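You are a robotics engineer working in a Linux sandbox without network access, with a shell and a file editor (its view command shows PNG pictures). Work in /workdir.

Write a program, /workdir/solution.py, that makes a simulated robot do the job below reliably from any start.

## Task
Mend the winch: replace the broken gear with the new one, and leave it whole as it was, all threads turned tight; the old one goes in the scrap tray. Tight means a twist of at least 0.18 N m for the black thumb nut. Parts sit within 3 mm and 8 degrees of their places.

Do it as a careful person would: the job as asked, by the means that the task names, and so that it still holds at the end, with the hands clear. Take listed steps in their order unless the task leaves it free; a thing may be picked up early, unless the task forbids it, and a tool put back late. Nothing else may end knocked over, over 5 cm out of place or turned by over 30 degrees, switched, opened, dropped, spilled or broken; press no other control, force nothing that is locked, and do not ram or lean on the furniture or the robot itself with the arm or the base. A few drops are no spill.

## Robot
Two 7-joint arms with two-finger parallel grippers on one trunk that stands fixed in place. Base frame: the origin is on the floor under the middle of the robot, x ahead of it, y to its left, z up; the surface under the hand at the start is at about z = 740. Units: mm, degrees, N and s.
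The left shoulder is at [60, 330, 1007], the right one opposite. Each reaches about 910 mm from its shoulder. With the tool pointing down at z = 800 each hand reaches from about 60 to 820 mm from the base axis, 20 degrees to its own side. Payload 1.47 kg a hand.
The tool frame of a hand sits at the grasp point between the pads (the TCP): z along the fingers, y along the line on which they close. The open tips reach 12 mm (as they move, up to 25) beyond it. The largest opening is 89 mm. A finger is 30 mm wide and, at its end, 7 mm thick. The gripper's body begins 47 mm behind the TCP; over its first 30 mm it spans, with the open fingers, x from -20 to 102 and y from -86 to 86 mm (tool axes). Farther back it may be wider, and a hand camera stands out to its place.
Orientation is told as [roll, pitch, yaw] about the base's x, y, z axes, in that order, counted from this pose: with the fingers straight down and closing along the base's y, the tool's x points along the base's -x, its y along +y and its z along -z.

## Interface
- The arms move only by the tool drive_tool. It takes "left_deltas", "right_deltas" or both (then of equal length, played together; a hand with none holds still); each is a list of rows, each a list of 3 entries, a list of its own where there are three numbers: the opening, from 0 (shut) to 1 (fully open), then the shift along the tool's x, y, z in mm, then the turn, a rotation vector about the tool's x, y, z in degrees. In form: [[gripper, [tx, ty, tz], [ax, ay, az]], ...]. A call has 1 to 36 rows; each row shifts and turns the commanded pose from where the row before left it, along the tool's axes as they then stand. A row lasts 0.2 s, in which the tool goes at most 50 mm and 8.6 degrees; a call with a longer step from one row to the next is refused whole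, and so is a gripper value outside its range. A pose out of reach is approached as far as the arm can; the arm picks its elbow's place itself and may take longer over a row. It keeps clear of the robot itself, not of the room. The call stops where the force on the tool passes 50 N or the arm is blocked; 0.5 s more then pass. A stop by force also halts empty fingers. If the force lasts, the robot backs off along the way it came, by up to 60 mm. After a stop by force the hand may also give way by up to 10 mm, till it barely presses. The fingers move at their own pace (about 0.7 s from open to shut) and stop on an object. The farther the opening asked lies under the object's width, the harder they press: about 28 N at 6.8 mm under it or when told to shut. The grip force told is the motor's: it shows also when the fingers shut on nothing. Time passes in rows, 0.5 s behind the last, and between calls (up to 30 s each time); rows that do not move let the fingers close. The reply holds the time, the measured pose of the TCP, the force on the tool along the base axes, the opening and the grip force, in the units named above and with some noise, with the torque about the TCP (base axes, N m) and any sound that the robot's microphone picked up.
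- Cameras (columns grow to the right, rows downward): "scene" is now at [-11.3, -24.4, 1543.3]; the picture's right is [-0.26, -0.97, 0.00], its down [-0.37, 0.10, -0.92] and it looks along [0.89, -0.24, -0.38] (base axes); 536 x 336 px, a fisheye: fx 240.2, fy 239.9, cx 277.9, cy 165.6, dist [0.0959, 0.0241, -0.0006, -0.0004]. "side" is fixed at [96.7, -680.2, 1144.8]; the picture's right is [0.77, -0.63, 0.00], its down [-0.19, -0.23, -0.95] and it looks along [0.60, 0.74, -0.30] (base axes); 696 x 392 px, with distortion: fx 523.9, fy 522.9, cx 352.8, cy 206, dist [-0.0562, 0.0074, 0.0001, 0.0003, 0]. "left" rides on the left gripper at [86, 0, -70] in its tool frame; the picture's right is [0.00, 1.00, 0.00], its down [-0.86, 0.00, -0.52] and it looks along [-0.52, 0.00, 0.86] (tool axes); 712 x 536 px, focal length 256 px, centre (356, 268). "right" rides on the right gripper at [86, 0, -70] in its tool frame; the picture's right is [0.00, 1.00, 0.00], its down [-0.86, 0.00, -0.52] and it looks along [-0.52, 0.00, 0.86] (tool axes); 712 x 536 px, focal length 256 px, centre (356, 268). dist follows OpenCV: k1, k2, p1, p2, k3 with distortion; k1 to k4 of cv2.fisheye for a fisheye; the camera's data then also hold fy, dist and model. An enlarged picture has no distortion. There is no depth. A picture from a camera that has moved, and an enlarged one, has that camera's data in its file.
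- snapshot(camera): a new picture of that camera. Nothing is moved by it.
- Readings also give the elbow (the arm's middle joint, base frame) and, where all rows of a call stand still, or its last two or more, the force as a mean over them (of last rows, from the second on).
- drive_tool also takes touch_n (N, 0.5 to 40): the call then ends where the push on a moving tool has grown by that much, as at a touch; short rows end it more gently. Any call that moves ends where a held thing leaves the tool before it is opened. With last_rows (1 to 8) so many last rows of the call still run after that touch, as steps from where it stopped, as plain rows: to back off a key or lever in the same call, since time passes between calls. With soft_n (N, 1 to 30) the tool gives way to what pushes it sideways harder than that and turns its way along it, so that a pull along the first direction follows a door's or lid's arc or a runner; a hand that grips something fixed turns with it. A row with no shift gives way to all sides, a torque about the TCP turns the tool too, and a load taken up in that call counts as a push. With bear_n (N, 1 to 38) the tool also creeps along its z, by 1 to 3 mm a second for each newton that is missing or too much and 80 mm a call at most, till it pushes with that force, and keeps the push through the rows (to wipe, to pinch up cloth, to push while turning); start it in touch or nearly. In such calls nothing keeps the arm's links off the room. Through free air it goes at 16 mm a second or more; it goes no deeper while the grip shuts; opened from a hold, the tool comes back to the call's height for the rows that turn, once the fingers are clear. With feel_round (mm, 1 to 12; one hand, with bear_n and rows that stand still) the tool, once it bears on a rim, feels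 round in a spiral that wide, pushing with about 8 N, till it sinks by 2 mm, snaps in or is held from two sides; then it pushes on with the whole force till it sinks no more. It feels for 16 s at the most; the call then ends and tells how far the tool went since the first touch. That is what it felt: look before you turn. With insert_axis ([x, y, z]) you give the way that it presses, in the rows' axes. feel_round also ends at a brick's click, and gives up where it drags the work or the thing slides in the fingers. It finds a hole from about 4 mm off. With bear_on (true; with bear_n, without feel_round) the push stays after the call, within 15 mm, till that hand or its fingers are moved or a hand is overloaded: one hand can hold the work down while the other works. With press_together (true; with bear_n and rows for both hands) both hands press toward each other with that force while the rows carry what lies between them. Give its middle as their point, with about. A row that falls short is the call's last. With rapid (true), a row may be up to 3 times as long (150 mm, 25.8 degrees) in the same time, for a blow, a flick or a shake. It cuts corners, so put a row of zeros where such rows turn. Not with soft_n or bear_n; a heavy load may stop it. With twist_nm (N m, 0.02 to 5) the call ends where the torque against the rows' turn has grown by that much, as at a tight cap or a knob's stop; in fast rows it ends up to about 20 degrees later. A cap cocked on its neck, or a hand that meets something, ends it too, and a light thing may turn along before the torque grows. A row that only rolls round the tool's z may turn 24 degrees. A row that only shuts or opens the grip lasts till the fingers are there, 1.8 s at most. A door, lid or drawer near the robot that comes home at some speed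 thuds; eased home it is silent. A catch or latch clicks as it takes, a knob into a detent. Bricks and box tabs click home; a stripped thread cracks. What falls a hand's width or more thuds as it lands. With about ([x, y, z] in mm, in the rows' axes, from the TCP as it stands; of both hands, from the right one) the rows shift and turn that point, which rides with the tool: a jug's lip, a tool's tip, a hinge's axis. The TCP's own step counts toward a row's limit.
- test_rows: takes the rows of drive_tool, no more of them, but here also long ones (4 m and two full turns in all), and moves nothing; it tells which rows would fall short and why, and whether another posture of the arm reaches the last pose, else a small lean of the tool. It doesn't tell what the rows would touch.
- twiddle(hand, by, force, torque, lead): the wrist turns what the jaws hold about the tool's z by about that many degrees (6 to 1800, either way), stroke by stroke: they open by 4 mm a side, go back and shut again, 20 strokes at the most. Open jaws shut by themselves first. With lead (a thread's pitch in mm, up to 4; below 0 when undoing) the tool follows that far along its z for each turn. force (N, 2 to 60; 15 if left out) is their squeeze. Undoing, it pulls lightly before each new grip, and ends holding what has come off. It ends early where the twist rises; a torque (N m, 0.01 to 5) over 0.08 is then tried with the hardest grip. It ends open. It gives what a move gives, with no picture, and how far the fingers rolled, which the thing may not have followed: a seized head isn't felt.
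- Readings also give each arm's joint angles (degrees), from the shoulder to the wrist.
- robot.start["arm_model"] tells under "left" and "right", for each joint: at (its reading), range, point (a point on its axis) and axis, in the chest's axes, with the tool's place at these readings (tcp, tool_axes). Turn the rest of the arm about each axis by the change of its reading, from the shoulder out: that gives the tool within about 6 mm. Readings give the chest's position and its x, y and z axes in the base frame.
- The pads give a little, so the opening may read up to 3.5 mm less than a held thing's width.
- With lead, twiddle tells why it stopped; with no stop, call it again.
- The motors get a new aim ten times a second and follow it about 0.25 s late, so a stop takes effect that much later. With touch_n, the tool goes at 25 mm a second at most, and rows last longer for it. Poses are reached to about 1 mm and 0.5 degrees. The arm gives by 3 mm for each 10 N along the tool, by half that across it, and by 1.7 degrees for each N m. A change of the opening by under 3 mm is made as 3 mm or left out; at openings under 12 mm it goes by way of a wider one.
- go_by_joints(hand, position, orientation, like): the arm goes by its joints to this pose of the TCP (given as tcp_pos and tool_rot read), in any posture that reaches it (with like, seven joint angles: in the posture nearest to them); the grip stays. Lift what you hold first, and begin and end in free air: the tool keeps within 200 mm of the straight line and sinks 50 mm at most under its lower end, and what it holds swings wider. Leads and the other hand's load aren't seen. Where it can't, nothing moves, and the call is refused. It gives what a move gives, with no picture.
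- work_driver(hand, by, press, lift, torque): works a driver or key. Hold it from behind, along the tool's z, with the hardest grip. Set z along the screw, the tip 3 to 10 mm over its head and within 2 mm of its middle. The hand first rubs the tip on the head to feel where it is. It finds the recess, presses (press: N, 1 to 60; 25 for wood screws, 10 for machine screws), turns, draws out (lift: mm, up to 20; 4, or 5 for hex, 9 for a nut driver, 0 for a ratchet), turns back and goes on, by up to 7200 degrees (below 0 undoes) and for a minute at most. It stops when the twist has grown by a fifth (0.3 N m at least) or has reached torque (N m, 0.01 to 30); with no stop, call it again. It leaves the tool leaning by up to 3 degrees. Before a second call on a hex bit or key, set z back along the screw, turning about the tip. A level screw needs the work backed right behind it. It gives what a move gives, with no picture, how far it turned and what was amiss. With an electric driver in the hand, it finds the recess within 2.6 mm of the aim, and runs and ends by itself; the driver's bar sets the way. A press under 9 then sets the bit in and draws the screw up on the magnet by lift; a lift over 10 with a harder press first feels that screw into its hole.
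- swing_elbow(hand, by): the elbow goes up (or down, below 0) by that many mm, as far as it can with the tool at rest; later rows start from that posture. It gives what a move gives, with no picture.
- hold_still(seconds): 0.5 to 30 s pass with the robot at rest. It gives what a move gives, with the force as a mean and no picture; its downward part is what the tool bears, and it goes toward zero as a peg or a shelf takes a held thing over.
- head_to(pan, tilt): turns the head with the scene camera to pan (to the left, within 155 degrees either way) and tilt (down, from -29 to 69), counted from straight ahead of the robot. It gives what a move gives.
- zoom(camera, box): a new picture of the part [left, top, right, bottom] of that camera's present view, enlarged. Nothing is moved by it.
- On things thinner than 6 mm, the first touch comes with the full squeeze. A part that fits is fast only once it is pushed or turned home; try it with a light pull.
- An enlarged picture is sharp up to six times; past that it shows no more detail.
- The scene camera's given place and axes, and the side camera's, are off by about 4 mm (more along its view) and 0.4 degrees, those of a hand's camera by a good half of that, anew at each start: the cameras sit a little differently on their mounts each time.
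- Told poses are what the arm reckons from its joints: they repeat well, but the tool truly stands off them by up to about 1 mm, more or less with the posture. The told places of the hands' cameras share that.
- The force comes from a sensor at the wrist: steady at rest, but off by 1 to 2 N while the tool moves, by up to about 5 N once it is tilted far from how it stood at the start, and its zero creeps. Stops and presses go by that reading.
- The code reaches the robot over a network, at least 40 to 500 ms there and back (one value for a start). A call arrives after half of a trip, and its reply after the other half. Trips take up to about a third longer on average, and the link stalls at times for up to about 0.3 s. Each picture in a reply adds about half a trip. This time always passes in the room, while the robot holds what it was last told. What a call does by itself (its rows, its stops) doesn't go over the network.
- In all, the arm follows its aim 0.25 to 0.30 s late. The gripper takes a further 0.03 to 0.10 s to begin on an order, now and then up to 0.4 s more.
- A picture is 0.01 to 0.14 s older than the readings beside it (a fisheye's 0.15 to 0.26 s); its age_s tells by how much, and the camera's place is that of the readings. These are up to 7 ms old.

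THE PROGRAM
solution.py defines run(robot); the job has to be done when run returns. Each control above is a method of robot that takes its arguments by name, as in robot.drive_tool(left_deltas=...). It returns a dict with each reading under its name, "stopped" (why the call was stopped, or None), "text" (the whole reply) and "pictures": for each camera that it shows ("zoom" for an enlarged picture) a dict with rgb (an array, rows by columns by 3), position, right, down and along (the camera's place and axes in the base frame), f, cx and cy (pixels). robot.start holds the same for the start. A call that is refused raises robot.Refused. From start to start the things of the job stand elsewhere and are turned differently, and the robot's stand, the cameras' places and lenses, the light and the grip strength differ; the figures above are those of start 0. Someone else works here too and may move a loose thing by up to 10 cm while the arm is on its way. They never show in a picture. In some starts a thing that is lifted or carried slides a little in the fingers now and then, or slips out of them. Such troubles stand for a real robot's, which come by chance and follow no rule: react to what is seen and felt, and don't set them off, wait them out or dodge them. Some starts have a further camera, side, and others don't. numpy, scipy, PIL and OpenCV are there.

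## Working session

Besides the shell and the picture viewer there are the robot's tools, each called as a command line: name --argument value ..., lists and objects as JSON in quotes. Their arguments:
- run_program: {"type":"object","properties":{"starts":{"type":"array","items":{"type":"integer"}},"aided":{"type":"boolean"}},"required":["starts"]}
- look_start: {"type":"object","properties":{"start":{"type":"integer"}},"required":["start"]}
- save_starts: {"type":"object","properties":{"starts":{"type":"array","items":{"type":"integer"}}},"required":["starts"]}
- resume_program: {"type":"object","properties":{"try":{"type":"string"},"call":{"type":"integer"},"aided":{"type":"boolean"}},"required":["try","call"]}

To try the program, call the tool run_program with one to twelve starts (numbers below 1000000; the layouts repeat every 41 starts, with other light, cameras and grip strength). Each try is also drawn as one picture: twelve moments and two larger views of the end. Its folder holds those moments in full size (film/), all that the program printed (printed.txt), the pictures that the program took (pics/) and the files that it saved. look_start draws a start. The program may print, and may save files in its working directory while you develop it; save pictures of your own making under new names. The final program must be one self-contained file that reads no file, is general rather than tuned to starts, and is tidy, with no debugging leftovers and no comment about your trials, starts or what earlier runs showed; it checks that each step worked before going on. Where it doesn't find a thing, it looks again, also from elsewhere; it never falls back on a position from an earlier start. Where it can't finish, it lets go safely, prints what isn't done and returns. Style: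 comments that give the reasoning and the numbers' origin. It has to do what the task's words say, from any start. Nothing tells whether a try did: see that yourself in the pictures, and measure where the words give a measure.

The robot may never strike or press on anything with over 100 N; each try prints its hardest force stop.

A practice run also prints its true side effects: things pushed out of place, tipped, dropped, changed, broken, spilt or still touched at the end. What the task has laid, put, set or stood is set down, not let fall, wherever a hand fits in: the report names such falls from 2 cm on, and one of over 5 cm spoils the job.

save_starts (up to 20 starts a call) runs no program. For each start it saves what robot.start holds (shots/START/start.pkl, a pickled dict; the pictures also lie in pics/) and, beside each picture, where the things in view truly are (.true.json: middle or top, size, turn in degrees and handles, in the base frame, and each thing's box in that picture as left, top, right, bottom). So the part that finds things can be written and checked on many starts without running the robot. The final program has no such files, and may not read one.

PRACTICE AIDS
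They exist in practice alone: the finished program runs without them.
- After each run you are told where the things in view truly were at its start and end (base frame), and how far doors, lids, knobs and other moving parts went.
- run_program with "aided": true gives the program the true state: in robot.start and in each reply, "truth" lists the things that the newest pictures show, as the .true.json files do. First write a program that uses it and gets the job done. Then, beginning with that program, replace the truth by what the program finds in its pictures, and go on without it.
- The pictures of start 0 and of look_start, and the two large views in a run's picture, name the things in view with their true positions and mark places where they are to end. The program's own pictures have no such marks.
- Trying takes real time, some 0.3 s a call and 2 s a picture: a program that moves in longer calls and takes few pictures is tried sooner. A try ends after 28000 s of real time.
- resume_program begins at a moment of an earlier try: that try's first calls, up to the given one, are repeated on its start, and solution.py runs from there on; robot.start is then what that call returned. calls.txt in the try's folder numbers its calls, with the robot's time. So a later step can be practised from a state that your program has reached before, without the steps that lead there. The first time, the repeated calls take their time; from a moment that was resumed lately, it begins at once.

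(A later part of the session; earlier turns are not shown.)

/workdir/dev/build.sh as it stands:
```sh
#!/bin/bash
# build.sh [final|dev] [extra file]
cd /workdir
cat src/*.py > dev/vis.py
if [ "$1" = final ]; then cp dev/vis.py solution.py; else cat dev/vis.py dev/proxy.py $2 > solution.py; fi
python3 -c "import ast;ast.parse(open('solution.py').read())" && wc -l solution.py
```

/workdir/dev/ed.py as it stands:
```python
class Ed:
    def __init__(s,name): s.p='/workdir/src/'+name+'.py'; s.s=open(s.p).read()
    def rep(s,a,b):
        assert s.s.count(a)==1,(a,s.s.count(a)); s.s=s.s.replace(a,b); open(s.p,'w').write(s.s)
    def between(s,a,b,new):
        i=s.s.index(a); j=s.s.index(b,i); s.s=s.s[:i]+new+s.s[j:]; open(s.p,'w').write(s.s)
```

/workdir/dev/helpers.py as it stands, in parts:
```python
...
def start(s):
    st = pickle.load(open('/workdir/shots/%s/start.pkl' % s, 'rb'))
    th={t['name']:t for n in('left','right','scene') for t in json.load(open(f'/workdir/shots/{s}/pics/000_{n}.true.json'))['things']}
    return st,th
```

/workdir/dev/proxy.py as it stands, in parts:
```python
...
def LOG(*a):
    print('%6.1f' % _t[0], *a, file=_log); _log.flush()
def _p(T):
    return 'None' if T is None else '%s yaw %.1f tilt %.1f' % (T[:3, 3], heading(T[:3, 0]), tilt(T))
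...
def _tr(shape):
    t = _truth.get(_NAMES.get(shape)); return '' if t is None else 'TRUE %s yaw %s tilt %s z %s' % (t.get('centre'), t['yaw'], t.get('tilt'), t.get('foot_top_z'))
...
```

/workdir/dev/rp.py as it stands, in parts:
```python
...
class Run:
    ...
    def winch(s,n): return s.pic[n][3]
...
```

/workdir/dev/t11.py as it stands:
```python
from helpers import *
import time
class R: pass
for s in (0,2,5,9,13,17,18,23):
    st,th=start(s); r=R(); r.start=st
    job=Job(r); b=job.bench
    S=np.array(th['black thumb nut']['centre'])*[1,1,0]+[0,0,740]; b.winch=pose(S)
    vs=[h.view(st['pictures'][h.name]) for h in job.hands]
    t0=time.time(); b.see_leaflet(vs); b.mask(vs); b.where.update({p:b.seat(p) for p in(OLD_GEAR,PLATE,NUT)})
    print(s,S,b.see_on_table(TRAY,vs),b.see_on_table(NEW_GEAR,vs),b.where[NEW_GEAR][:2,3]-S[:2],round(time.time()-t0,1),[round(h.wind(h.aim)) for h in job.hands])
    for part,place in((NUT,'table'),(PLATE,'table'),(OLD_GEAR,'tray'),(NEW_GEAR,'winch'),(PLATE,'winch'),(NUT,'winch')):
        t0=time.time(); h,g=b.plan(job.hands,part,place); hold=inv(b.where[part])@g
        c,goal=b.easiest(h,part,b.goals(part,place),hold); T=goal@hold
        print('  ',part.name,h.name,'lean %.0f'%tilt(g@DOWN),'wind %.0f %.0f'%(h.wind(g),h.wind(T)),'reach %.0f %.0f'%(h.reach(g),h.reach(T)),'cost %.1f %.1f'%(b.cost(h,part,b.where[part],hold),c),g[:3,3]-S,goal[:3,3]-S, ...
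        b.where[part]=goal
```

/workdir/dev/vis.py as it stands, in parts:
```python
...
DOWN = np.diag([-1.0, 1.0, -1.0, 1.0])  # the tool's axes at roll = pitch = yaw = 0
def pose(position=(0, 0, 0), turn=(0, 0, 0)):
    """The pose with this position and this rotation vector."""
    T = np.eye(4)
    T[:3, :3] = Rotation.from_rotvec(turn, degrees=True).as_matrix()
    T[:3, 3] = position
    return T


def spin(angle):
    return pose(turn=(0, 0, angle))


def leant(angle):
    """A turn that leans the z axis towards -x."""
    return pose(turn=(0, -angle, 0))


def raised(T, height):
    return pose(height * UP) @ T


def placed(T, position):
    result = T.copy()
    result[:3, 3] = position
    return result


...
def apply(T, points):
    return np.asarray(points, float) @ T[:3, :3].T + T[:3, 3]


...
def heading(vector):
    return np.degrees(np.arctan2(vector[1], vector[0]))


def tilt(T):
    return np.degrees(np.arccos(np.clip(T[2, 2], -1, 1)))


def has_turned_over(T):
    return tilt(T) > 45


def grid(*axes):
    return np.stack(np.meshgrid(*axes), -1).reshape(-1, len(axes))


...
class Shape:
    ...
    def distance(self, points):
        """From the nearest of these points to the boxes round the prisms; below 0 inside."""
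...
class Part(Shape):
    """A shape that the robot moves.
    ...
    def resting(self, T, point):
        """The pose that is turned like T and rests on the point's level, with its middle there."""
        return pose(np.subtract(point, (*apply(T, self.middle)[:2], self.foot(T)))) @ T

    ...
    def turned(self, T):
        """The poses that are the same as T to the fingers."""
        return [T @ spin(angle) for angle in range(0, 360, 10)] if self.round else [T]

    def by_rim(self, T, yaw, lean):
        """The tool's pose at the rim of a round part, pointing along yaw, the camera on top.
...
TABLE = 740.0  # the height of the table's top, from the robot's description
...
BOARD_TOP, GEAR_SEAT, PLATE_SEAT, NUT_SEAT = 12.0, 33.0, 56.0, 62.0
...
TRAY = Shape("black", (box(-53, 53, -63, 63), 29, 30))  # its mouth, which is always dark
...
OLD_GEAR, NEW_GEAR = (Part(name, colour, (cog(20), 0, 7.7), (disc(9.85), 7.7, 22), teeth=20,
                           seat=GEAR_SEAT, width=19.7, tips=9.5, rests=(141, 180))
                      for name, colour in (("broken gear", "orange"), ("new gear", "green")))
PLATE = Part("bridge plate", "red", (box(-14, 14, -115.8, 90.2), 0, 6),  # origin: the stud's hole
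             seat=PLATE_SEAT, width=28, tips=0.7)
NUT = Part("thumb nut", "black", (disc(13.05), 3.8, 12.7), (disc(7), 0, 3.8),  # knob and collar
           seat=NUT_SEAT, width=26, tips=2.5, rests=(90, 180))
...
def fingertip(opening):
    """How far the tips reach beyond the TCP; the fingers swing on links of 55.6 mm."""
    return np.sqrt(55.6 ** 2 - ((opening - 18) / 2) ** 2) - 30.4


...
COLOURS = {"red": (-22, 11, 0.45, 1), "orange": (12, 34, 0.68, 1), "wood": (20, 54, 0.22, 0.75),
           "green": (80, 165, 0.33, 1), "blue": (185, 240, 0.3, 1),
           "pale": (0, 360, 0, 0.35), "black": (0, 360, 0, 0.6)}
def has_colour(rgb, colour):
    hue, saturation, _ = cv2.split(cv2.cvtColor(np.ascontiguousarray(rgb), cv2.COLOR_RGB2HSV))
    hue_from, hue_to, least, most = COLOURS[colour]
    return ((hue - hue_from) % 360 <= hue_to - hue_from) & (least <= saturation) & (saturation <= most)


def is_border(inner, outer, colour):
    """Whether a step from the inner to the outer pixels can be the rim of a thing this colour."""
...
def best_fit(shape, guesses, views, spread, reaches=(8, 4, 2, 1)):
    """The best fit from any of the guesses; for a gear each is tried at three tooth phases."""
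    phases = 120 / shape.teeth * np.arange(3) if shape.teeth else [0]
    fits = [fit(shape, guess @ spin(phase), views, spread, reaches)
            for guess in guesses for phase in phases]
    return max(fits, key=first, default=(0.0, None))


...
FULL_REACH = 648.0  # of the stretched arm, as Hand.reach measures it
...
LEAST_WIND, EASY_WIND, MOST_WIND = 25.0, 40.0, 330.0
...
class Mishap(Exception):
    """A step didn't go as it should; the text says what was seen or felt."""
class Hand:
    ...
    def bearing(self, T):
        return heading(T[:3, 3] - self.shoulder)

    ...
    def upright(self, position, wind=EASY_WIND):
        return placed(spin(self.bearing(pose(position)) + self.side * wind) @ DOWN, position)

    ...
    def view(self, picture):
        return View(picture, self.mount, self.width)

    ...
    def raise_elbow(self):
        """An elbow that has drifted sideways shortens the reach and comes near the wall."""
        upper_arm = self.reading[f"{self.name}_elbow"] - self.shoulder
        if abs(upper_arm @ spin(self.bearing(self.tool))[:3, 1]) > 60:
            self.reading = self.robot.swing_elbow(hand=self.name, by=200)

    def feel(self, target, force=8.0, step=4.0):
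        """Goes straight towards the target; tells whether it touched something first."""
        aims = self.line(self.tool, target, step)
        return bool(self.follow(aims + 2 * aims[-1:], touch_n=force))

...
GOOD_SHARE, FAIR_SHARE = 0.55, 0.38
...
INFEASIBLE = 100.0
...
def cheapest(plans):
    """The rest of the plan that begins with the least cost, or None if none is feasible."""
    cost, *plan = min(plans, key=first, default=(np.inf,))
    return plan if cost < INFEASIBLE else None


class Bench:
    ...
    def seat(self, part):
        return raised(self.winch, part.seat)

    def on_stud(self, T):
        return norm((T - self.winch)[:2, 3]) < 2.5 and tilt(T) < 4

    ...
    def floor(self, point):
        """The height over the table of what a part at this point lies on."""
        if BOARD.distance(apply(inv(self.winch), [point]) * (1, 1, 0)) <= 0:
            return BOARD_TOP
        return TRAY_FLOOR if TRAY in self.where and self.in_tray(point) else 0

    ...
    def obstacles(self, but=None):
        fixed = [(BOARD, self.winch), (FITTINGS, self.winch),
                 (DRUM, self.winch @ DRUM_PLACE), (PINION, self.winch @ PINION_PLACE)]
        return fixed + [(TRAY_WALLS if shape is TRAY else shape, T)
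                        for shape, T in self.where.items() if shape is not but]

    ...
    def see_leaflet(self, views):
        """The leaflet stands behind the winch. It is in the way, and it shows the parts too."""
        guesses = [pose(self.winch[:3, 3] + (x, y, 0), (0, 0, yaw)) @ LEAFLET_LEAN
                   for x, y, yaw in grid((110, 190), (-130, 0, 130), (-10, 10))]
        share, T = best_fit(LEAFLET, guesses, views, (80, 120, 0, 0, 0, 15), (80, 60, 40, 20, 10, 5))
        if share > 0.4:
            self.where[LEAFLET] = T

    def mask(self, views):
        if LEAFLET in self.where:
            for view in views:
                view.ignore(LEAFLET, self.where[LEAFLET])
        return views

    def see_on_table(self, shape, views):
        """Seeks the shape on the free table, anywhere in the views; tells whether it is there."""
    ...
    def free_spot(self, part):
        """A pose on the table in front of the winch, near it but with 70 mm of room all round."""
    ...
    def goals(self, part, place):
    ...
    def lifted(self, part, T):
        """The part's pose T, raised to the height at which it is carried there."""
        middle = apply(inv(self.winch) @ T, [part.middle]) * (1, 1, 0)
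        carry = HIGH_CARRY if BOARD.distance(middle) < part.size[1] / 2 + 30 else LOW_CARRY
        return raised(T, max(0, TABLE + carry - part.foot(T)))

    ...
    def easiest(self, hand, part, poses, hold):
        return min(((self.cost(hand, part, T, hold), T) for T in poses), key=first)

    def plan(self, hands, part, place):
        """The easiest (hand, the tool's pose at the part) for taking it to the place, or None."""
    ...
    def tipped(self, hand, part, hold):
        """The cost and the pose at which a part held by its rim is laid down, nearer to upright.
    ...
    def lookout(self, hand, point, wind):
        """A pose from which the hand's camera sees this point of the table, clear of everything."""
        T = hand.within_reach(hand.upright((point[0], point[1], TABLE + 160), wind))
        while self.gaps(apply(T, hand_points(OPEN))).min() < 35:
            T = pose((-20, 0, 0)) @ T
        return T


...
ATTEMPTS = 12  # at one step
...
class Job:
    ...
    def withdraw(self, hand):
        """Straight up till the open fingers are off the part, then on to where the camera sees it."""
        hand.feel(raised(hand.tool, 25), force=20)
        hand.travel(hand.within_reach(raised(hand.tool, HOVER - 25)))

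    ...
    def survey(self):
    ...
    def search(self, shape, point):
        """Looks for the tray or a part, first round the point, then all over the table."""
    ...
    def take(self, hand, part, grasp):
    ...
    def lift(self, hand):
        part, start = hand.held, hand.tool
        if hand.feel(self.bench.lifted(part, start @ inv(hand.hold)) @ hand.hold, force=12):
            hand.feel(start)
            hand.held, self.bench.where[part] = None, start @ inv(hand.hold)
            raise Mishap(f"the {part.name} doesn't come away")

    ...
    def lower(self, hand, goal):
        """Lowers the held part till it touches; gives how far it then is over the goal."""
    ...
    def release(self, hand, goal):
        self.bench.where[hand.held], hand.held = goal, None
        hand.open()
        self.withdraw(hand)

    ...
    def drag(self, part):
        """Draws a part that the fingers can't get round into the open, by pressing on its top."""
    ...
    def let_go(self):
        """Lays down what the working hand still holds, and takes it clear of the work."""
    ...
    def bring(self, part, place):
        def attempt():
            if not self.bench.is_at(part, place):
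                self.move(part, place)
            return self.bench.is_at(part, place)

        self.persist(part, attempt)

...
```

```bash
cd /workdir/dev; cat > e3.py <<'EOF'
from ed import Ed
k=Ed('b_kit')
k.between('    def distance(self, points):','class Part(','''    def distance(self, points, margin=0.0):
        """From the nearest of these points to the prisms, widened by the margin; below 0 inside."""
        nearest, level, heights = np.inf, points[:, :2], points[:, 2]
        for outline, bottom, top in self.prisms:
            if len(outline) == 4:
                aside = np.maximum(outline.min(0) - level, level - outline.max(0))
            else:
                aside = norm(level, axis=1) - norm(outline, axis=1).max()
            out = np.column_stack([aside - margin, np.maximum(bottom - heights, heights - top)])
            gaps = norm(np.maximum(out, 0), axis=1) + np.minimum(out.max(1), 0)
            nearest = min(nearest, gaps.min())
        return nearest


''')
k.rep('tips, rests=()):','tips, rests):')
k.rep('seat=PLATE_SEAT, width=28, tips=0.7)','seat=PLATE_SEAT, width=28, tips=0.7, rests=(90,))')
k.rep('bulk).points[::5]','bulk).points[::2]')
v=Ed('c_vision')
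v.between('def has_colour(','def is_border(','''def has_colour(rgb, colour):
    rgb = rgb + 20 * (colour == "black")  # in the darkest pixels the saturation is mere noise
    hue, strength, _ = cv2.split(cv2.cvtColor(np.ascontiguousarray(rgb), cv2.COLOR_RGB2HSV))
    hue_from, hue_to, least, most = COLOURS[colour]
    return ((hue - hue_from) % 360 <= hue_to - hue_from) & (least <= strength) & (strength <= most)


''')
h=Ed('d_hand')
h.rep('''    def within_reach(self, T):''','''    def can_take(self, T):
        """Whether the arm gets to T in its usual posture.

        Leaning outwards, the tool comes in line with the forearm and the wrist flips over, and
        with the arm drawn in it does so early. So it may only lean far to the side.
        """
        lean, reach = tilt(T @ DOWN), self.reach(T)
        aside = abs((heading(T[:3, 2]) - self.bearing(T) + 180) % 360 - 180)
        safe = 45 < aside < 110 if lean > 45 else lean < 10 or aside > 45 or reach > 450
        return safe and reach <= FULL_REACH and LEAST_WIND < self.wind(T) < MOST_WIND

    def within_reach(self, T):''')
h.rep('self.width < self.span - 5:','self.width < self.span - 8:')
h.rep('''        if stopped:
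            raise Mishap(f"the {self.name} arm was stopped: {stopped}")''','''        if stopped or norm((self.tool - aims[-1])[:3, 3]) > 25:
            raise Mishap(f"the {self.name} arm didn't arrive: {stopped or 'it fell short'}")''')
h.rep('''        if not -4 < self.width - self.span < 2:  # the pads give by up to 3.5 mm
''','''        if not -7 < self.width - self.span < 2:  # the pads give 3.5 mm, and teeth may be missing
''')
b=Ed('e_bench')
b.between('# A part that has turned over is righted','def cheapest','''# A part that has turned over is righted on the table. The hand takes it leaning back as far as
# its body allows, and lays it down leaning forward as far as its camera allows.
LOW_LEAN, TIP_LEAN = 62.0, 25.0


''')
b.rep('''        return (np.abs(apply(inv(self.where[TRAY]), point)) < (45, 55, 35)).all()''',
'''        """The middle of a gear that lies on the tray's floor is 15 mm high."""
        return (np.abs(apply(inv(self.where[TRAY]), point)) < (45, 55, 22)).all()''')
b.rep('''        return np.array([shape.distance(apply(inv(T), points)) for shape, T in self.obstacles(but)])''',
'''        """The room between the points and each obstacle, less 2 mm sideways for what isn't exact."""
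        return np.array([shape.distance(apply(inv(T), points), margin=2)
                         for shape, T in self.obstacles(but)])''')
b.rep('''        if share < FAIR_SHARE:
            raise Mishap(f"the {part.name} isn't where it was")''','''        if share < FAIR_SHARE / (2 if part is OLD_GEAR else 1):  # its gap may be all that shows
            raise Mishap(f"the {part.name} isn't where it was")''')
b.between('                if self.floor(apply(guess, part.middle)) != level:','                    share, T = best_fit(part, starts','''                middle = apply(guess, part.middle)
                if self.floor(middle) != level:
                    continue
                for lean in (0, *part.rests):
                    yaws = range(0, 360, 45) if part.round and lean % 180 else [0]
                    starts = [part.resting(guess @ spin(yaw) @ leant(lean),
                                           (*middle[:2], TABLE + level)) for yaw in yaws]
''')
b.between('    def free_spot(self, part):','    def goals(','''    def free_spots(self, part):
        """Poses on the table in front of the winch; the best are near it, with 70 mm of room."""
        def cost(T):
            room = self.gaps(apply(T, part.points[::5]), but=part).min()
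            return norm((T - self.winch)[:2, 3]) + 5 * max(0, 70 - room)

        sideways = range(-160, 161, 40) if part is PLATE else (-190, -150, 150, 190)
        spots = grid((-180, -230, -280), sideways, (0,))  # the middle is left to the plate
        middle = (*self.winch[:2, 3], TABLE)
        return sorted((placed(self.winch, middle + spot) for spot in spots), key=cost)

''')
b.rep('part.turned(self.free_spot(part))','part.turned(self.free_spots(part)[0])')
b.rep('''        wind, reach = hand.wind(tool), hand.reach(tool)
        if reach > FULL_REACH or not LEAST_WIND < wind < MOST_WIND:
            return np.inf
        reach = max(reach, hand.reach(self.lifted(part, T) @ hold))
''','''        if not hand.can_take(tool):
            return np.inf
        wind = hand.wind(tool)
        reach = max(hand.reach(tool), hand.reach(self.lifted(part, T) @ hold))
''')
b.rep('+ 50 * max(0, 0.5 - gaps.min()))','+ 100 * max(0, 0.5 - gaps.min()))')
b.rep('''        if part.rests and has_turned_over(self.where[part]):
            return self.plan_tipping(hands, part) if place == "table" else None
''','''        if has_turned_over(self.where[part]):
            return self.plan_tipping(hands, part) if part.round and place == "table" else None
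''')
b.between('    def tipped(','    def lookout(','''    def tipped(self, hand, part, hold):
        """The cost and the pose at which a part held by its rim is laid down, nearer to upright."""
        top = inv(hold)[:, 2]  # in the tool's axes
        held = np.degrees(np.arccos(np.clip(-top[2], -1, 1)))
        # From under 70 degrees either part drops upright. Short of that it is laid on a rest.
        lean = min(held, TIP_LEAN)
        more_to_do = held - lean > 70
        if more_to_do:
            lean = min(lean, max(held - rest for rest in part.rests if held - rest < lean + 5))
        turn = leant(-lean) @ spin(180 * (top[0] < 0.1)) @ DOWN @ inv(hold)
        options = []
        for spot in self.free_spots(part)[:4]:
            for yaw in range(0, 360, 15):
                T = part.resting(spin(yaw) @ turn, spot[:3, 3])
                cost = self.cost(hand, part, raised(T, 5), hold)
                if more_to_do and cost < INFEASIBLE:  # then it had better lie ready for a low grip
                    low = inv(T) @ part.by_rim(T, yaw, LOW_LEAN)
                    cost += min(self.cost(hand, part, T, low), INFEASIBLE / 2)
                options.append((cost, T))
        return min(options, key=first)

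    def plan_tipping(self, hands, part):
        """As plan, for the grip that does most to right a part that has turned over.

        A low grip from the side of its top gives it a quarter turn; a grip from above serves to
        lay it ready for that.
        """
        T, plans = self.where[part], []
        yaw = heading(-T[:3, 2])
        grips = [(yaw, LOW_LEAN), (yaw, 0), (yaw + 180, 0)]
        if tilt(T) > 170:
            grips = grid(range(0, 360, 30), (LOW_LEAN, 0))
        for hand in hands:
            for yaw, lean in grips:
                hold = inv(T) @ part.by_rim(T, yaw, lean)
                cost = self.cost(hand, part, T, hold)
                if cost < INFEASIBLE:
                    cost += self.tipped(hand, part, hold)[0] - lean / 2
                    plans.append((cost, hand, T @ hold))
        return cheapest(plans)

    def plan_drag(self, hands, part):
        """The (hand, pose of its shut fingers on the part, shift) that draws it free, or None."""
        T = self.where[part]
        points, middle = apply(raised(T, 2), part.points), apply(T, part.middle)

        def merit(way):
            room = sum(np.minimum(self.gaps(points[::5] + s * way, but=part), 20).sum() for s in (12, 40))
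            return room + 4 * abs(way @ T[:3, 2])  # a part that stands on edge is pulled over

        way = max(((self.winch @ spin(yaw))[:3, 0] for yaw in range(0, 360, 45)), key=merit)
        top = points[norm((points - middle)[:, :2], axis=1) < 16, 2].max() + fingertip(0)
        plans = []
        for hand in hands:
            for wind, ahead in grid(range(40, 330, 15), (0, 6, 12)):  # it may lie half under a gear
                tool = hand.upright((*middle[:2], top) + ahead * way, wind)
                cost = self.cost(hand, part, T, inv(T) @ tool, shut=True)
                plans.append((cost + ahead, hand, tool, 40 * way))
        return cheapest(plans)

''')
j=Ed('f_job')
j.between('        self.parked = set()','    def withdraw(','''        self.parked = set()
        self.tried = []  # where this step's part lay at each attempt

    # Getting about

    def travel(self, hand, target):
        stops = [target]
        if hand.by_rim and abs(hand.wind(target) - hand.wind(hand.tool)) > 20:
            # The wrist is wound upright: leaning as far as such grips need, it might flip over.
            stops[:0] = (self.bench.lookout(hand, T[:3, 3], hand.wind(T)) for T in (hand.tool, target))
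        for T in stops:
            hand.travel(*self.bench.way(hand.tool, T))

    def park(self, hand):
        """High up at its own side; nearer to the shoulder the elbow would swing out."""
        if hand not in self.parked:
            self.travel(hand, hand.upright((480, 350 * hand.side, 1130)))
            self.parked.add(hand)

    def go(self, hand, target):
        """Takes a hand that is clear of the work to the target, with the other out of the way."""
        for other in self.hands:
            if other is not hand:
                self.park(other)
        self.hand = hand
        self.parked.discard(hand)
        hand.raise_elbow()
        self.travel(hand, target)
        hand.raise_elbow()

''')
j.rep('''        if hand.by_rim:  # the wrist is wound before it leans, or it would flip over
            self.go(hand, bench.lookout(hand, grasp[:3, 3], hand.wind(grasp)))
''','')
j.rep('''        if plan is None:
            return self.drag(part)
''','''        self.tried.append(apply(bench.where[part], part.middle))
        tries = sum(norm(there - self.tried[-1]) < 8 for there in self.tried)
        if plan is None or (tries % 3 == 0 and not bench.on_stud(bench.where[part])):
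            return self.drag(part)
''')
j.rep('''        lost = False
        for _ in range(ATTEMPTS):''','''        lost, self.tried = False, []
        for _ in range(ATTEMPTS):''')
EOF
python3 e3.py && ./build.sh dev && cat helpers.py | head -40; sed -i 's/h.wind(h.aim)/h.wind(h.tool)/' t11.py; python3 t11.py
```

```text
1433 solution.py
import json, glob, pickle, os, cv2, numpy as np
from vis import *
np.set_printoptions(precision=1, suppress=True, linewidth=200)
def load(path):
    p = json.load(open(path[:-4]+'.json')); p['rgb'] = cv2.imread(path)[..., ::-1].copy(); return p
def draw(view, items, scale=1):
    im = cv2.resize(np.clip(view.rgb*1.3, 0, 255).astype(np.uint8)[..., ::-1], None, fx=scale, fy=scale, interpolation=cv2.INTER_CUBIC)
    h=cv2.resize(view.hidden,None,fx=scale,fy=scale,interpolation=cv2.INTER_NEAREST)>0; im[h]=im[h]*.75+[40,0,0]
    for shape, T in items:
        if T is None: continue
        P, p, n = view.outline(shape, inv(view.camera)@T)
        for a in p: cv2.circle(im, tuple(np.int32(np.round((a+.5)*scale-.5))), 1 if scale>1 else 0, (0, 255, 255), -1)
    return im
def sheet(ims,cols,out='/workdir/dev/m.png',scale=1):
    ims=list(ims)
    while len(ims)%cols: ims.append(np.zeros_like(ims[0]))
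    im=np.vstack([np.hstack(ims[i:i+cols]) for i in range(0,len(ims),cols)]); cv2.imwrite(out,cv2.resize(im,None,fx=scale,fy=scale,interpolation=cv2.INTER_AREA))
def start(s):
    st = pickle.load(open('/workdir/shots/%s/start.pkl' % s, 'rb'))
    th={t['name']:t for n in('left','right','scene') for t in json.load(open(f'/workdir/shots/{s}/pics/000_{n}.true.json'))['things']}
    return st,th
0 [646.   0. 740.] True True [ 19.7 306.4] 0.6 [22, 23]
   thumb nut right lean 0 wind 39 44 reach 601 368 cost 6.4 4.8 [ 0.   0.  89.6] [-180. -150.    0.] 0.4
   bridge plate left lean 0 wind 120 123 reach 606 408 cost 5.5 6.9 [  0.  -12.8  81.7] [-180.   80.    0.] 0.3
   broken gear right lean 0 wind 119 44 reach 598 493 cost 5.7 2.5 [ 0.   0.  67.7] [ -18.8 -289.6    4. ] 1.7
   new gear left lean 0 wind 46 123 reach 530 598 cost 3.5 6.8 [ 19.7 306.4  34.7] [ 0.  0. 33.] 1.0
   bridge plate left lean 0 wind 123 120 reach 408 606 cost 6.9 5.5 [-180.    67.2   25.7] [ 0.  0. 56.] 0.3
   thumb nut right lean 0 wind 44 39 reach 368 601 cost 4.8 3.8 [-180.  -150.    27.6] [ 0.   0.  68.5] 0.4
2 [596. 100. 740.] True True [-113.3   15.3] 0.7 [19, 38]
   thumb nut left lean 0 wind 73 47 reach 512 445 cost 6.0 5.2 [ 0.   0.  89.6] [-180. -150.    0.] 0.4
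   bridge plate left lean 0 wind 114 118 reach 516 271 cost 4.9 6.1 [  0.  -12.8  81.7] [-230.   80.    0.] 0.3
   broken gear right lean 0 wind 129 44 reach 613 457 cost 6.0 2.4 [ 0.   0.  67.7] [ -22.3 -290.2    4. ] 2.0
   new gear left lean 0 wind 47 105 reach 398 510 cost 2.9 7.1 [-113.3   15.3   34.7] [ 0.  0. 33.] 1.9
   bridge plate left lean 0 wind 118 114 reach 271 516 cost 6.1 4.9 [-230.    67.2   25.7] [ 0.  0. 56.] 0.3
   thumb nut left lean 0 wind 47 43 reach 445 513 cost 5.2 3.4 [-180.  -150.    27.6] [ 0.   0.  68.5] 0.4
5 [696.  50. 740.] True True [-42.6 195.9] 0.6 [23, 24]
   thumb nut left lean 0 wind 74 43 reach 623 551 cost 6.8 5.7 [ 0.   0.  89.6] [-180. -150.    0.] 0.2
   bridge plate left lean 0 wind 115 115 reach 627 427 cost 6.9 6.9 [  0.  -12.8  81.7] [-180.   80.    0.] 0.2
   broken gear right lean 24 wind 120 57 reach 616 613 cost 9.3 7.4 [  0.  -10.2  71.6] [ -21.8 -288.6    4. ] 1.2
   new gear left lean 0 wind 45 108 reach 524 621 cost 3.4 7.7 [-42.6 195.9  34.7] [ 0.  0. 33.] 1.0
   bridge plate left lean 0 wind 115 115 reach 427 627 cost 6.9 6.9 [-180.    67.2   25.7] [ 0.  0. 56.] 0.3
   thumb nut left lean 0 wind 43 44 reach 551 624 cost 5.7 4.1 [-180.  -150.    27.6] [ 0.   0.  68.5] 0.3
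9 [ 646. -100.  740.] True True [-155.4  120. ] 0.6 [35, 12]
   thumb nut right lean 0 wind 71 41 reach 558 338 cost 6.2 4.6 [ 0.   0.  89.6] [-180. -150.    0.] 0.3
   bridge plate right lean 0 wind 110 125 reach 552 299 cost 5.0 6.4 [  0.  -12.8  81.7] [-280.    0.    0.] 0.3
   broken gear right lean 0 wind 111 44 reach 556 489 cost 5.4 2.5 [ 0.   0.  67.7] [ -24.1 -287.7    4. ] 1.5
   new gear right lean 0 wind 39 113 reach 479 556 cost 3.2 5.9 [-155.4  120.    34.7] [ 0.  0. 33.] 1.6
   bridge plate right lean 0 wind 125 110 reach 299 552 cost 6.4 5.0 [-280.   -12.8   25.7] [ 0.  0. 56.] 0.3
   thumb nut right lean 0 wind 41 41 reach 338 559 cost 4.6 3.6 [-180.  -150.    27.6] [ 0.   0.  68.5] 0.3
13 [696. 100. 740.] True True [-175.6   98.3] 0.7 [17, 32]
   thumb nut left lean 0 wind 70 40 reach 604 518 cost 6.5 5.5 [ 0.   0.  89.6] [-180. -150.    0.] 0.3
   bridge plate left lean 0 wind 111 128 reach 608 379 cost 5.3 6.8 [  0.  -12.8  81.7] [-280.  -40.    0.] 0.2
   broken gear left lean 24 wind 109 180 reach 572 624 cost 8.4 9.5 [ 0.  10.2 71.6] [ -20.3 -286.8    4. ] 0.9
   new gear left lean 0 wind 42 104 reach 403 602 cost 2.7 7.0 [-175.6   98.3   34.7] [ 0.  0. 33.] 1.4
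   bridge plate left lean 0 wind 128 111 reach 379 608 cost 6.8 5.3 [-280.   -52.8   25.7] [ 0.  0. 56.] 0.3
   thumb nut left lean 0 wind 40 40 reach 518 605 cost 5.5 3.8 [-180.  -150.    27.6] [ 0.   0.  68.5] 0.3Traceback (most recent call last):
  File "/workdir/dev/t11.py", line 10, in <module>
    print(s,S,b.see_on_table(TRAY,vs),b.see_on_table(NEW_GEAR,vs),b.where[NEW_GEAR][:2,3]-S[:2],round(time.time()-t0,1),[round(h.wind(h.tool)) for h in job.hands])
                                                                  ~~~~~~~^^^^^^^^^^
KeyError: <vis.Part object at 0x7fe4fe915a90>
```

```bash
cd /workdir/dev; cat > t17.py <<'EOF'
from helpers import *
import time, sys
from multiprocessing import Pool
class R: pass
def one(s):
    st,th=start(s); r=R(); r.start=st
    job=Job(r); b=job.bench
    S=np.array(th['black thumb nut']['centre'])*[1,1,0]+[0,0,740]; b.winch=pose(S)
    vs=[h.view(st['pictures'][h.name]) for h in job.hands]
    b.see_leaflet(vs); b.mask(vs); b.where.update({p:b.seat(p) for p in(OLD_GEAR,PLATE,NUT)})
    b.see_on_table(TRAY,vs); g=np.array(th['new gear']['centre'])*[1,1,0]+[0,0,740]; b.where[NEW_GEAR]=pose(g)
    out='%2d %s gear %s '%(s,S[:2],(g-S)[:2].round())
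    for part,place in((NUT,'table'),(PLATE,'table'),(OLD_GEAR,'tray'),(NEW_GEAR,'winch'),(PLATE,'winch'),(NUT,'winch')):
        if part is NEW_GEAR:
            rng=np.random.default_rng(s); res=[]
            for i in range(10):
                a=rng.uniform(0,2*np.pi); T=pose(g+rng.uniform(50,100)*np.array([np.cos(a),np.sin(a),0]))
                if b.gaps(apply(T,part.points),but=part).min()<0: continue
                b.where[part]=T
                res.append('w' if b.plan(job.hands,part,'winch') else 't' if b.plan(job.hands,part,'table') else 'D' if b.plan_drag(job.hands,part) else 'X')
            b.where[part]=pose(g); moved=''.join(res)
        p=b.plan(job.hands,part,place)
        if p is None: out+=' NONE'; continue
        h,gr=p; hold=inv(b.where[part])@gr
        c,goal=b.easiest(h,part,b.goals(part,place),hold)
        out+=' %s%d:%.0f+%.0f'%(h.name[0],round(tilt(gr@DOWN)),b.cost(h,part,b.where[part],hold),c)
        b.where[part]=goal
    return out+' '+moved
if __name__=='__main__':
    for o in Pool(8).map(one,range(30)): print(o)
EOF
nproc; time OMP_NUM_THREADS=1 python3 t17.py
```

```text
2multiprocessing.pool.RemoteTraceback: 
"""
Traceback (most recent call last):
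  File "/workdir/dev/t17.py", line 22, in one
    p=b.plan(job.hands,part,place)
  File "/workdir/dev/vis.py", line 854, in plan
    starts, goals = part.turned(self.where[part]), self.goals(part, place)
                                                   ~~~~~~~~~~^^^^^^^^^^^^^
  File "/workdir/dev/vis.py", line 805, in goals
    return part.turned(raised(self.where[TRAY], TRAY_FLOOR))
                              ~~~~~~~~~~^^^^^^
KeyError: <vis.Shape object at 0x7f91085645f0>
"""

The above exception was the direct cause of the following exception:

Traceback (most recent call last):
  File "/workdir/dev/t17.py", line 30, in <module>
    for o in Pool(8).map(one,range(30)): print(o)
             ~~~~~~~~~~~^^^^^^^^^^^^^^^
KeyError: <vis.Shape object at 0x7f91080f45a0>

real	3m38.686s
user	7m7.971s
sys	0m0.265s
```

```bash
cd /workdir/dev; sed -i 's/    b.see_on_table(TRAY,vs); g=/    b.see_on_table(TRAY,vs) or b.where.update({TRAY:pose(S+[-20,-290,0])}); g=/; s/Pool(8).map/Pool(2).imap/' t17.py; time OMP_NUM_THREADS=1 python3 t17.py
```

```text
 0 [646.   0.] gear [ 17. 308.]  r0:6+5 l0:5+7 r0:6+3 l0:3+7 l0:7+5 r0:5+4 wwwwwwwwww
 1 [596.   0.] gear [ 93. 180.]  r0:6+5 l0:5+7 r0:6+2 l0:4+7 l0:7+5 r0:5+4 wwwwwwwww
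 2 [596. 100.] gear [-114.   17.]  l0:6+5 l0:5+6 r0:6+2 l0:3+6 l0:6+5 l0:5+3 wwwwww
 3 [596. -50.] gear [-148.   25.]  r0:6+4 r0:5+7 r0:5+2 r0:3+7 r0:7+5 r0:4+4 wwwwwwww
 4 [646.   0.] gear [-20. 308.]  r0:6+5 l0:5+7 r0:6+3 l0:3+7 l0:7+5 r0:5+4 wwwwwwwww
 5 [696.  50.] gear [-44. 196.]  l0:7+6 l0:7+7 r24:9+7 l0:3+7 l0:7+7 l0:6+4 wwwwwwwww
 6 [646.   0.] gear [-171.  156.]  r0:6+5 r0:5+7 r0:6+3 l0:3+6 r0:7+5 r0:5+4 wwwwwwwwww
 7 [646. -50.] gear [-152.  277.]  r0:6+5 r0:5+7 r0:6+3 l0:3+9 r0:7+5 r0:5+4 wwwwwwwwww
 8 [596.  50.] gear [-196.  288.]  r0:6+5 l0:5+7 r0:6+2 l0:2+6 l0:7+5 r0:5+4 wwwwwwwwww
 9 [ 646. -100.] gear [-159.  122.]  r0:6+5 r0:5+6 r0:5+3 r0:3+5 r0:6+5 r0:5+4 wwwwww
10 [646.   0.] gear [ 55. 189.]  r0:6+5 l0:5+7 r0:6+3 l0:4+7 l0:7+5 r0:5+4 wwwwwww
11 [696.  50.] gear [-213.  107.]  l0:7+6 l0:7+7 r24:9+7 l0:3+7 l0:7+7 l0:6+4 wwwwwwwwww
12 [646. -50.] gear [-44. 309.]  r0:6+5 r0:5+7 r0:6+3 l0:3+8 r0:7+5 r0:5+4 wwwwwwwwww
13 [696. 100.] gear [-174.  100.]  l0:6+6 l0:5+7 l24:8+9 l0:3+7 l0:7+5 l0:6+4 wwwwwwwww
14 [646. -50.] gear [-193.   72.]  r0:6+5 r0:5+6 r0:6+3 r0:3+6 r0:6+5 r0:5+4 wwwwwwwwww
15 [596.  50.] gear [-12. 246.]  r0:6+5 l0:5+7 r0:6+2 l0:3+6 l0:7+5 r0:5+4 wwwwwwwwww
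16 [646. -50.] gear [ 35. 252.]  r0:6+5 r0:5+7 r0:6+3 l0:4+9 r0:7+5 r0:5+4 wwwwwwwwww
17 [596. -50.] gear [-196.  104.]  r0:6+4 r0:5+6 r0:5+2 l0:3+6 r0:6+5 r0:4+4 wwwwwwwwww
18 [696. -50.] gear [-131.  312.]  r0:7+5 r0:5+7 r0:6+3 l24:7+9 r0:7+5 r0:5+4 wwwwwwwwww
19 [596.   0.] gear [-245.  264.]  r0:6+5 l0:5+7 r0:6+2 l0:2+7 l0:7+5 r0:5+4 wwwwwwwwww
20 [596. -50.] gear [ 20. 232.]  r0:6+4 r0:5+7 r0:5+2 l0:3+7 r0:7+5 r0:4+4 wwwwwwwwww
21 [596. -50.] gear [-162.   37.]  r0:6+4 r0:5+7 r0:5+2 r0:3+5 r0:7+5 r0:4+4 wwwwwww
22 [696. -50.] gear [-130.  135.]  r0:7+5 r0:5+7 r0:6+3 r0:4+6 r0:7+5 r0:5+4 wwwwwwwww
23 [696. -50.] gear [-35. 242.]  r0:7+5 r0:5+7 r0:6+3 l24:8+9 r0:7+5 r0:5+4 wwwwwwwwww
24 [596.   0.] gear [-31. 256.]  r0:6+5 l0:5+7 r0:6+2 l0:3+7 l0:7+5 r0:5+4 wwwwwwwwww
25 [646.   0.] gear [-140.  135.]  r0:6+5 r0:5+7 r0:6+3 l0:3+6 r0:7+5 r0:5+4 wwwwwwww
26 [646.   0.] gear [137. 188.]  r0:6+5 l0:5+7 r0:6+3 l12:7+7 l0:7+5 r0:5+4 wwwwwwwwww
27 [696.  50.] gear [-79. 225.]  l0:7+6 l0:7+7 r24:9+7 l0:3+7 l0:7+7 l0:6+4 wwwwwwwwww
28 [596. -50.] gear [-132.   42.]  r0:6+4 r0:5+7 r0:5+2 r0:3+7 r0:7+5 r0:4+4 wwwww
29 [646.   0.] gear [-108.  189.]  r0:6+5 l0:5+7 r0:6+3 l0:3+7 l0:7+5 r0:5+4 wwwwwwww
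real	4m51.459s
user	9m19.668s
sys	0m0.255s
```

```bash
cd /workdir/dev; cat > x_flip.py <<'EOF'
def _flip(job, part, rounds, hand, rng):
    global has_turned_over
    bench = job.bench
    for k in range(rounds):
        T = bench.where[part]
        yaws = range(0, 360, 15) if tilt(T) < 20 else [heading(T[:3, 2])]
        keep, has_turned_over = has_turned_over, lambda T: True
        try:
            cost, hand, grasp = min(((bench.cost(h, part, T, inv(T) @ part.by_rim(T, y, 62)), h, part.by_rim(T, y, 62)) for y in yaws for h in job.hands), key=first)
            LOG('FLIP', part.name, cost, _p(T))
            if cost > 100: return
            job.take(hand, part, grasp)
        finally: has_turned_over = keep
        job.lift(hand)
        held = np.degrees(np.arccos(np.clip(-inv(hand.hold)[2, 2], -1, 1)))
        turn = leant(-25 if tilt(T) < 120 else 23) @ spin(180) @ DOWN @ inv(hand.hold)
        opts = []
        for spot in bench.free_spots(part)[:6]:
            for yaw in range(0, 360, 15):
                G = part.resting(spin(yaw) @ turn, spot[:3, 3])
                c = bench.cost(hand, part, raised(G, 5), hand.hold)
                if k < rounds - 1: c += bench.cost(hand, part, G, inv(G) @ part.by_rim(G, yaw, 62))
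                else: c += rng.uniform(0, 40)
                opts.append((c, G))
        goal = min(opts, key=first)[1]
        job.go(hand, bench.lifted(part, goal) @ hand.hold)
        hand.feel(raised(goal, 10) @ hand.hold, force=4) or job.lower(hand, goal)
        job.release(hand, goal)
        job.search(part, bench.where[part][:3, 3])
        LOG('FLIPPED', _p(bench.where[part]), _tr(part))
def _run(robot):
    job = Job(robot); job.survey(); job.bring(NUT, "table")
    rng = np.random.default_rng(int(robot.start['left_tcp_pos'][0] * 10))
    for part in (NUT, NEW_GEAR):
        try: _flip(job, part, rng.integers(1, 3), None, rng)
        except Mishap as m:
            LOG('FLIP FAILED', m); job.let_go(); job.search(part, job.hand.tool[:3, 3])
        job.bring(part, "table")
        LOG('RIGHTED', _p(job.bench.where[part]), _tr(part))
    job.park(job.hand)
EOF
./build.sh dev dev/x_flip.py
```

```text
1473 solution.py
```

run_program --starts '[0,2,5,9,13,23]' --aided true

```text
start 0: the program ran to its end; ended at 402 s after 225 calls; force stops 0; side effects: none; picture: runs/018_start0/film.png
truly, at the start (base frame, mm): motor pinion middle [646.0, 41.0, 784.0], turned -90.0 degrees; winch drum middle [646.0, -55.0, 784.0], turned -90.0 degrees; new gear middle [663.0, 308.0, 751.0], turned 4.0 degrees; red bridge plate middle [646.0, -13.0, 799.0], turned -90.0 degrees; black thumb nut middle [646.0, 0.0, 808.0], turned -90.0 degrees; broken gear middle [648.0, 0.0, 784.0], turned -90.0 degrees; scrap top [626.0, -290.0, 744.0], turned -90.0 degrees; scrap tray middle [626.0, -290.0, 755.0], turned -90.0 degrees
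truly, at the end (base frame, mm): motor pinion middle [646.0, 41.0, 784.0], turned -90.0 degrees; winch drum middle [646.0, -55.0, 784.0], turned -90.0 degrees; new gear middle [666.0, 310.0, 751.0], turned 115.0 degrees; red bridge plate middle [646.0, -13.0, 799.0], turned -90.0 degrees; black thumb nut middle [466.0, -189.0, 746.0], turned 173.0 degrees; broken gear middle [648.0, 0.0, 784.0], turned -90.0 degrees; scrap top [626.0, -290.0, 744.0], turned -90.0 degrees; scrap tray middle [626.0, -290.0, 755.0], turned -90.0 degrees
Trying again: the thumb nut has left the fingers.
robot time 402.1

start 2: the program ran to its end; ended at 544 s after 303 calls; force stops 0; side effects: none; picture: runs/018_start2/film.png
truly, at the start (base frame, mm): motor pinion middle [596.0, 140.0, 784.0], turned -90.0 degrees; winch drum middle [596.0, 45.0, 784.0], turned -90.0 degrees; new gear middle [482.0, 117.0, 751.0], turned -44.0 degrees; red bridge plate middle [596.0, 87.0, 799.0], turned -90.0 degrees; black thumb nut middle [596.0, 100.0, 808.0], turned -90.0 degrees; broken gear middle [598.0, 100.0, 784.0], turned -90.0 degrees; scrap top [576.0, -190.0, 744.0], turned -90.0 degrees; scrap tray middle [576.0, -190.0, 755.0], turned -90.0 degrees
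truly, at the end (base frame, mm): motor pinion middle [596.0, 140.0, 784.0], turned -90.0 degrees; winch drum middle [596.0, 45.0, 784.0], turned -90.0 degrees; new gear middle [356.0, -89.0, 751.0], turned 101.0 degrees; red bridge plate middle [596.0, 87.0, 799.0], turned -90.0 degrees; black thumb nut middle [416.0, 290.0, 746.0], turned 68.0 degrees; broken gear middle [598.0, 100.0, 784.0], turned -90.0 degrees; scrap top [576.0, -190.0, 744.0], turned -90.0 degrees; scrap tray middle [576.0, -190.0, 755.0], turned -90.0 degrees
robot time 544.4

start 5: the program ran to its end; ended at 607 s after 335 calls; force stops 0; side effects: none; picture: runs/018_start5/film.png
truly, at the start (base frame, mm): motor pinion middle [696.0, 91.0, 784.0], turned -90.0 degrees; winch drum middle [696.0, -5.0, 784.0], turned -90.0 degrees; new gear middle [652.0, 246.0, 751.0], turned -11.0 degrees; red bridge plate middle [696.0, 37.0, 799.0], turned -90.0 degrees; black thumb nut middle [696.0, 50.0, 808.0], turned -90.0 degrees; broken gear middle [698.0, 50.0, 784.0], turned -90.0 degrees; scrap top [676.0, -240.0, 744.0], turned -90.0 degrees; scrap tray middle [676.0, -240.0, 755.0], turned -90.0 degrees
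truly, at the end (base frame, mm): motor pinion middle [696.0, 91.0, 784.0], turned -90.0 degrees; winch drum middle [696.0, -5.0, 784.0], turned -90.0 degrees; new gear middle [459.0, -95.0, 751.0], turned -167.0 degrees; red bridge plate middle [696.0, 37.0, 799.0], turned -90.0 degrees; black thumb nut middle [515.0, 201.0, 746.0], turned -172.0 degrees; broken gear middle [698.0, 50.0, 784.0], turned -90.0 degrees; scrap top [676.0, -240.0, 744.0], turned -90.0 degrees; scrap tray middle [676.0, -240.0, 755.0], turned -90.0 degrees
robot time 607.0

start 9: the program ran to its end; ended at 397 s after 212 calls; force stops 0; side effects: none; picture: runs/018_start9/film.png
truly, at the start (base frame, mm): motor pinion middle [646.0, -59.0, 784.0], turned -90.0 degrees; winch drum middle [646.0, -155.0, 784.0], turned -90.0 degrees; new gear middle [487.0, 22.0, 751.0], turned 21.0 degrees; red bridge plate middle [646.0, -113.0, 799.0], turned -90.0 degrees; black thumb nut middle [646.0, -100.0, 808.0], turned -90.0 degrees; broken gear middle [648.0, -100.0, 784.0], turned -90.0 degrees; scrap top [626.0, -390.0, 744.0], turned -90.0 degrees
truly, at the end (base frame, mm): motor pinion middle [646.0, -59.0, 784.0], turned -90.0 degrees; winch drum middle [646.0, -155.0, 784.0], turned -90.0 degrees; new gear middle [455.0, -276.0, 751.0], turned -158.0 degrees; red bridge plate middle [646.0, -113.0, 799.0], turned -90.0 degrees; black thumb nut middle [240.0, -305.0, 746.0], turned 136.0 degrees; broken gear middle [648.0, -100.0, 784.0], turned -90.0 degrees; scrap top [626.0, -390.0, 744.0], turned -90.0 degrees; scrap tray middle [626.0, -390.0, 755.0], turned -90.0 degrees
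robot time 396.4

start 13: the program ran to its end; ended at 545 s after 274 calls; force stops 0; side effects: none; picture: runs/018_start13/film.png
truly, at the start (base frame, mm): motor pinion middle [696.0, 141.0, 784.0], turned -90.0 degrees; winch drum middle [696.0, 45.0, 784.0], turned -90.0 degrees; new gear middle [522.0, 200.0, 751.0], turned -59.0 degrees; red bridge plate middle [696.0, 87.0, 799.0], turned -90.0 degrees; black thumb nut middle [696.0, 100.0, 808.0], turned -90.0 degrees; broken gear middle [698.0, 100.0, 784.0], turned -90.0 degrees; scrap top [676.0, -190.0, 744.0], turned -90.0 degrees
truly, at the end (base frame, mm): motor pinion middle [696.0, 141.0, 784.0], turned -90.0 degrees; winch drum middle [696.0, 45.0, 784.0], turned -90.0 degrees; new gear middle [423.0, 392.0, 751.0], turned 155.0 degrees; red bridge plate middle [696.0, 87.0, 799.0], turned -90.0 degrees; black thumb nut middle [454.0, -37.0, 746.0], turned -64.0 degrees; broken gear middle [698.0, 100.0, 784.0], turned -90.0 degrees; scrap top [676.0, -190.0, 744.0], turned -90.0 degrees; green plug middle [488.0, -581.0, 746.0], turned 90.0 degrees
Trying again: the new gear has left the fingers.
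robot time 544.8

start 23: the program ran to its end; ended at 407 s after 225 calls; force stops 0; side effects: none; picture: runs/018_start23/film.png
truly, at the start (base frame, mm): motor pinion middle [696.0, -9.0, 784.0], turned -90.0 degrees; winch drum middle [696.0, -105.0, 784.0], turned -90.0 degrees; new gear middle [661.0, 192.0, 751.0], turned -160.0 degrees; red bridge plate middle [696.0, -63.0, 799.0], turned -90.0 degrees; black thumb nut middle [696.0, -50.0, 808.0], turned -90.0 degrees; broken gear middle [698.0, -50.0, 784.0], turned -90.0 degrees; scrap top [676.0, -340.0, 744.0], turned -90.0 degrees
truly, at the end (base frame, mm): motor pinion middle [696.0, -9.0, 784.0], turned -90.0 degrees; winch drum middle [696.0, -105.0, 784.0], turned -90.0 degrees; new gear middle [460.0, 97.0, 751.0], turned 176.0 degrees; red bridge plate middle [696.0, -63.0, 799.0], turned -90.0 degrees; black thumb nut middle [514.0, -199.0, 746.0], turned 172.0 degrees; broken gear middle [698.0, -50.0, 784.0], turned -90.0 degrees; scrap top [676.0, -340.0, 744.0], turned -90.0 degrees; scrap tray middle [676.0, -340.0, 755.0], turned -90.0 degrees
robot time 407.2
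```

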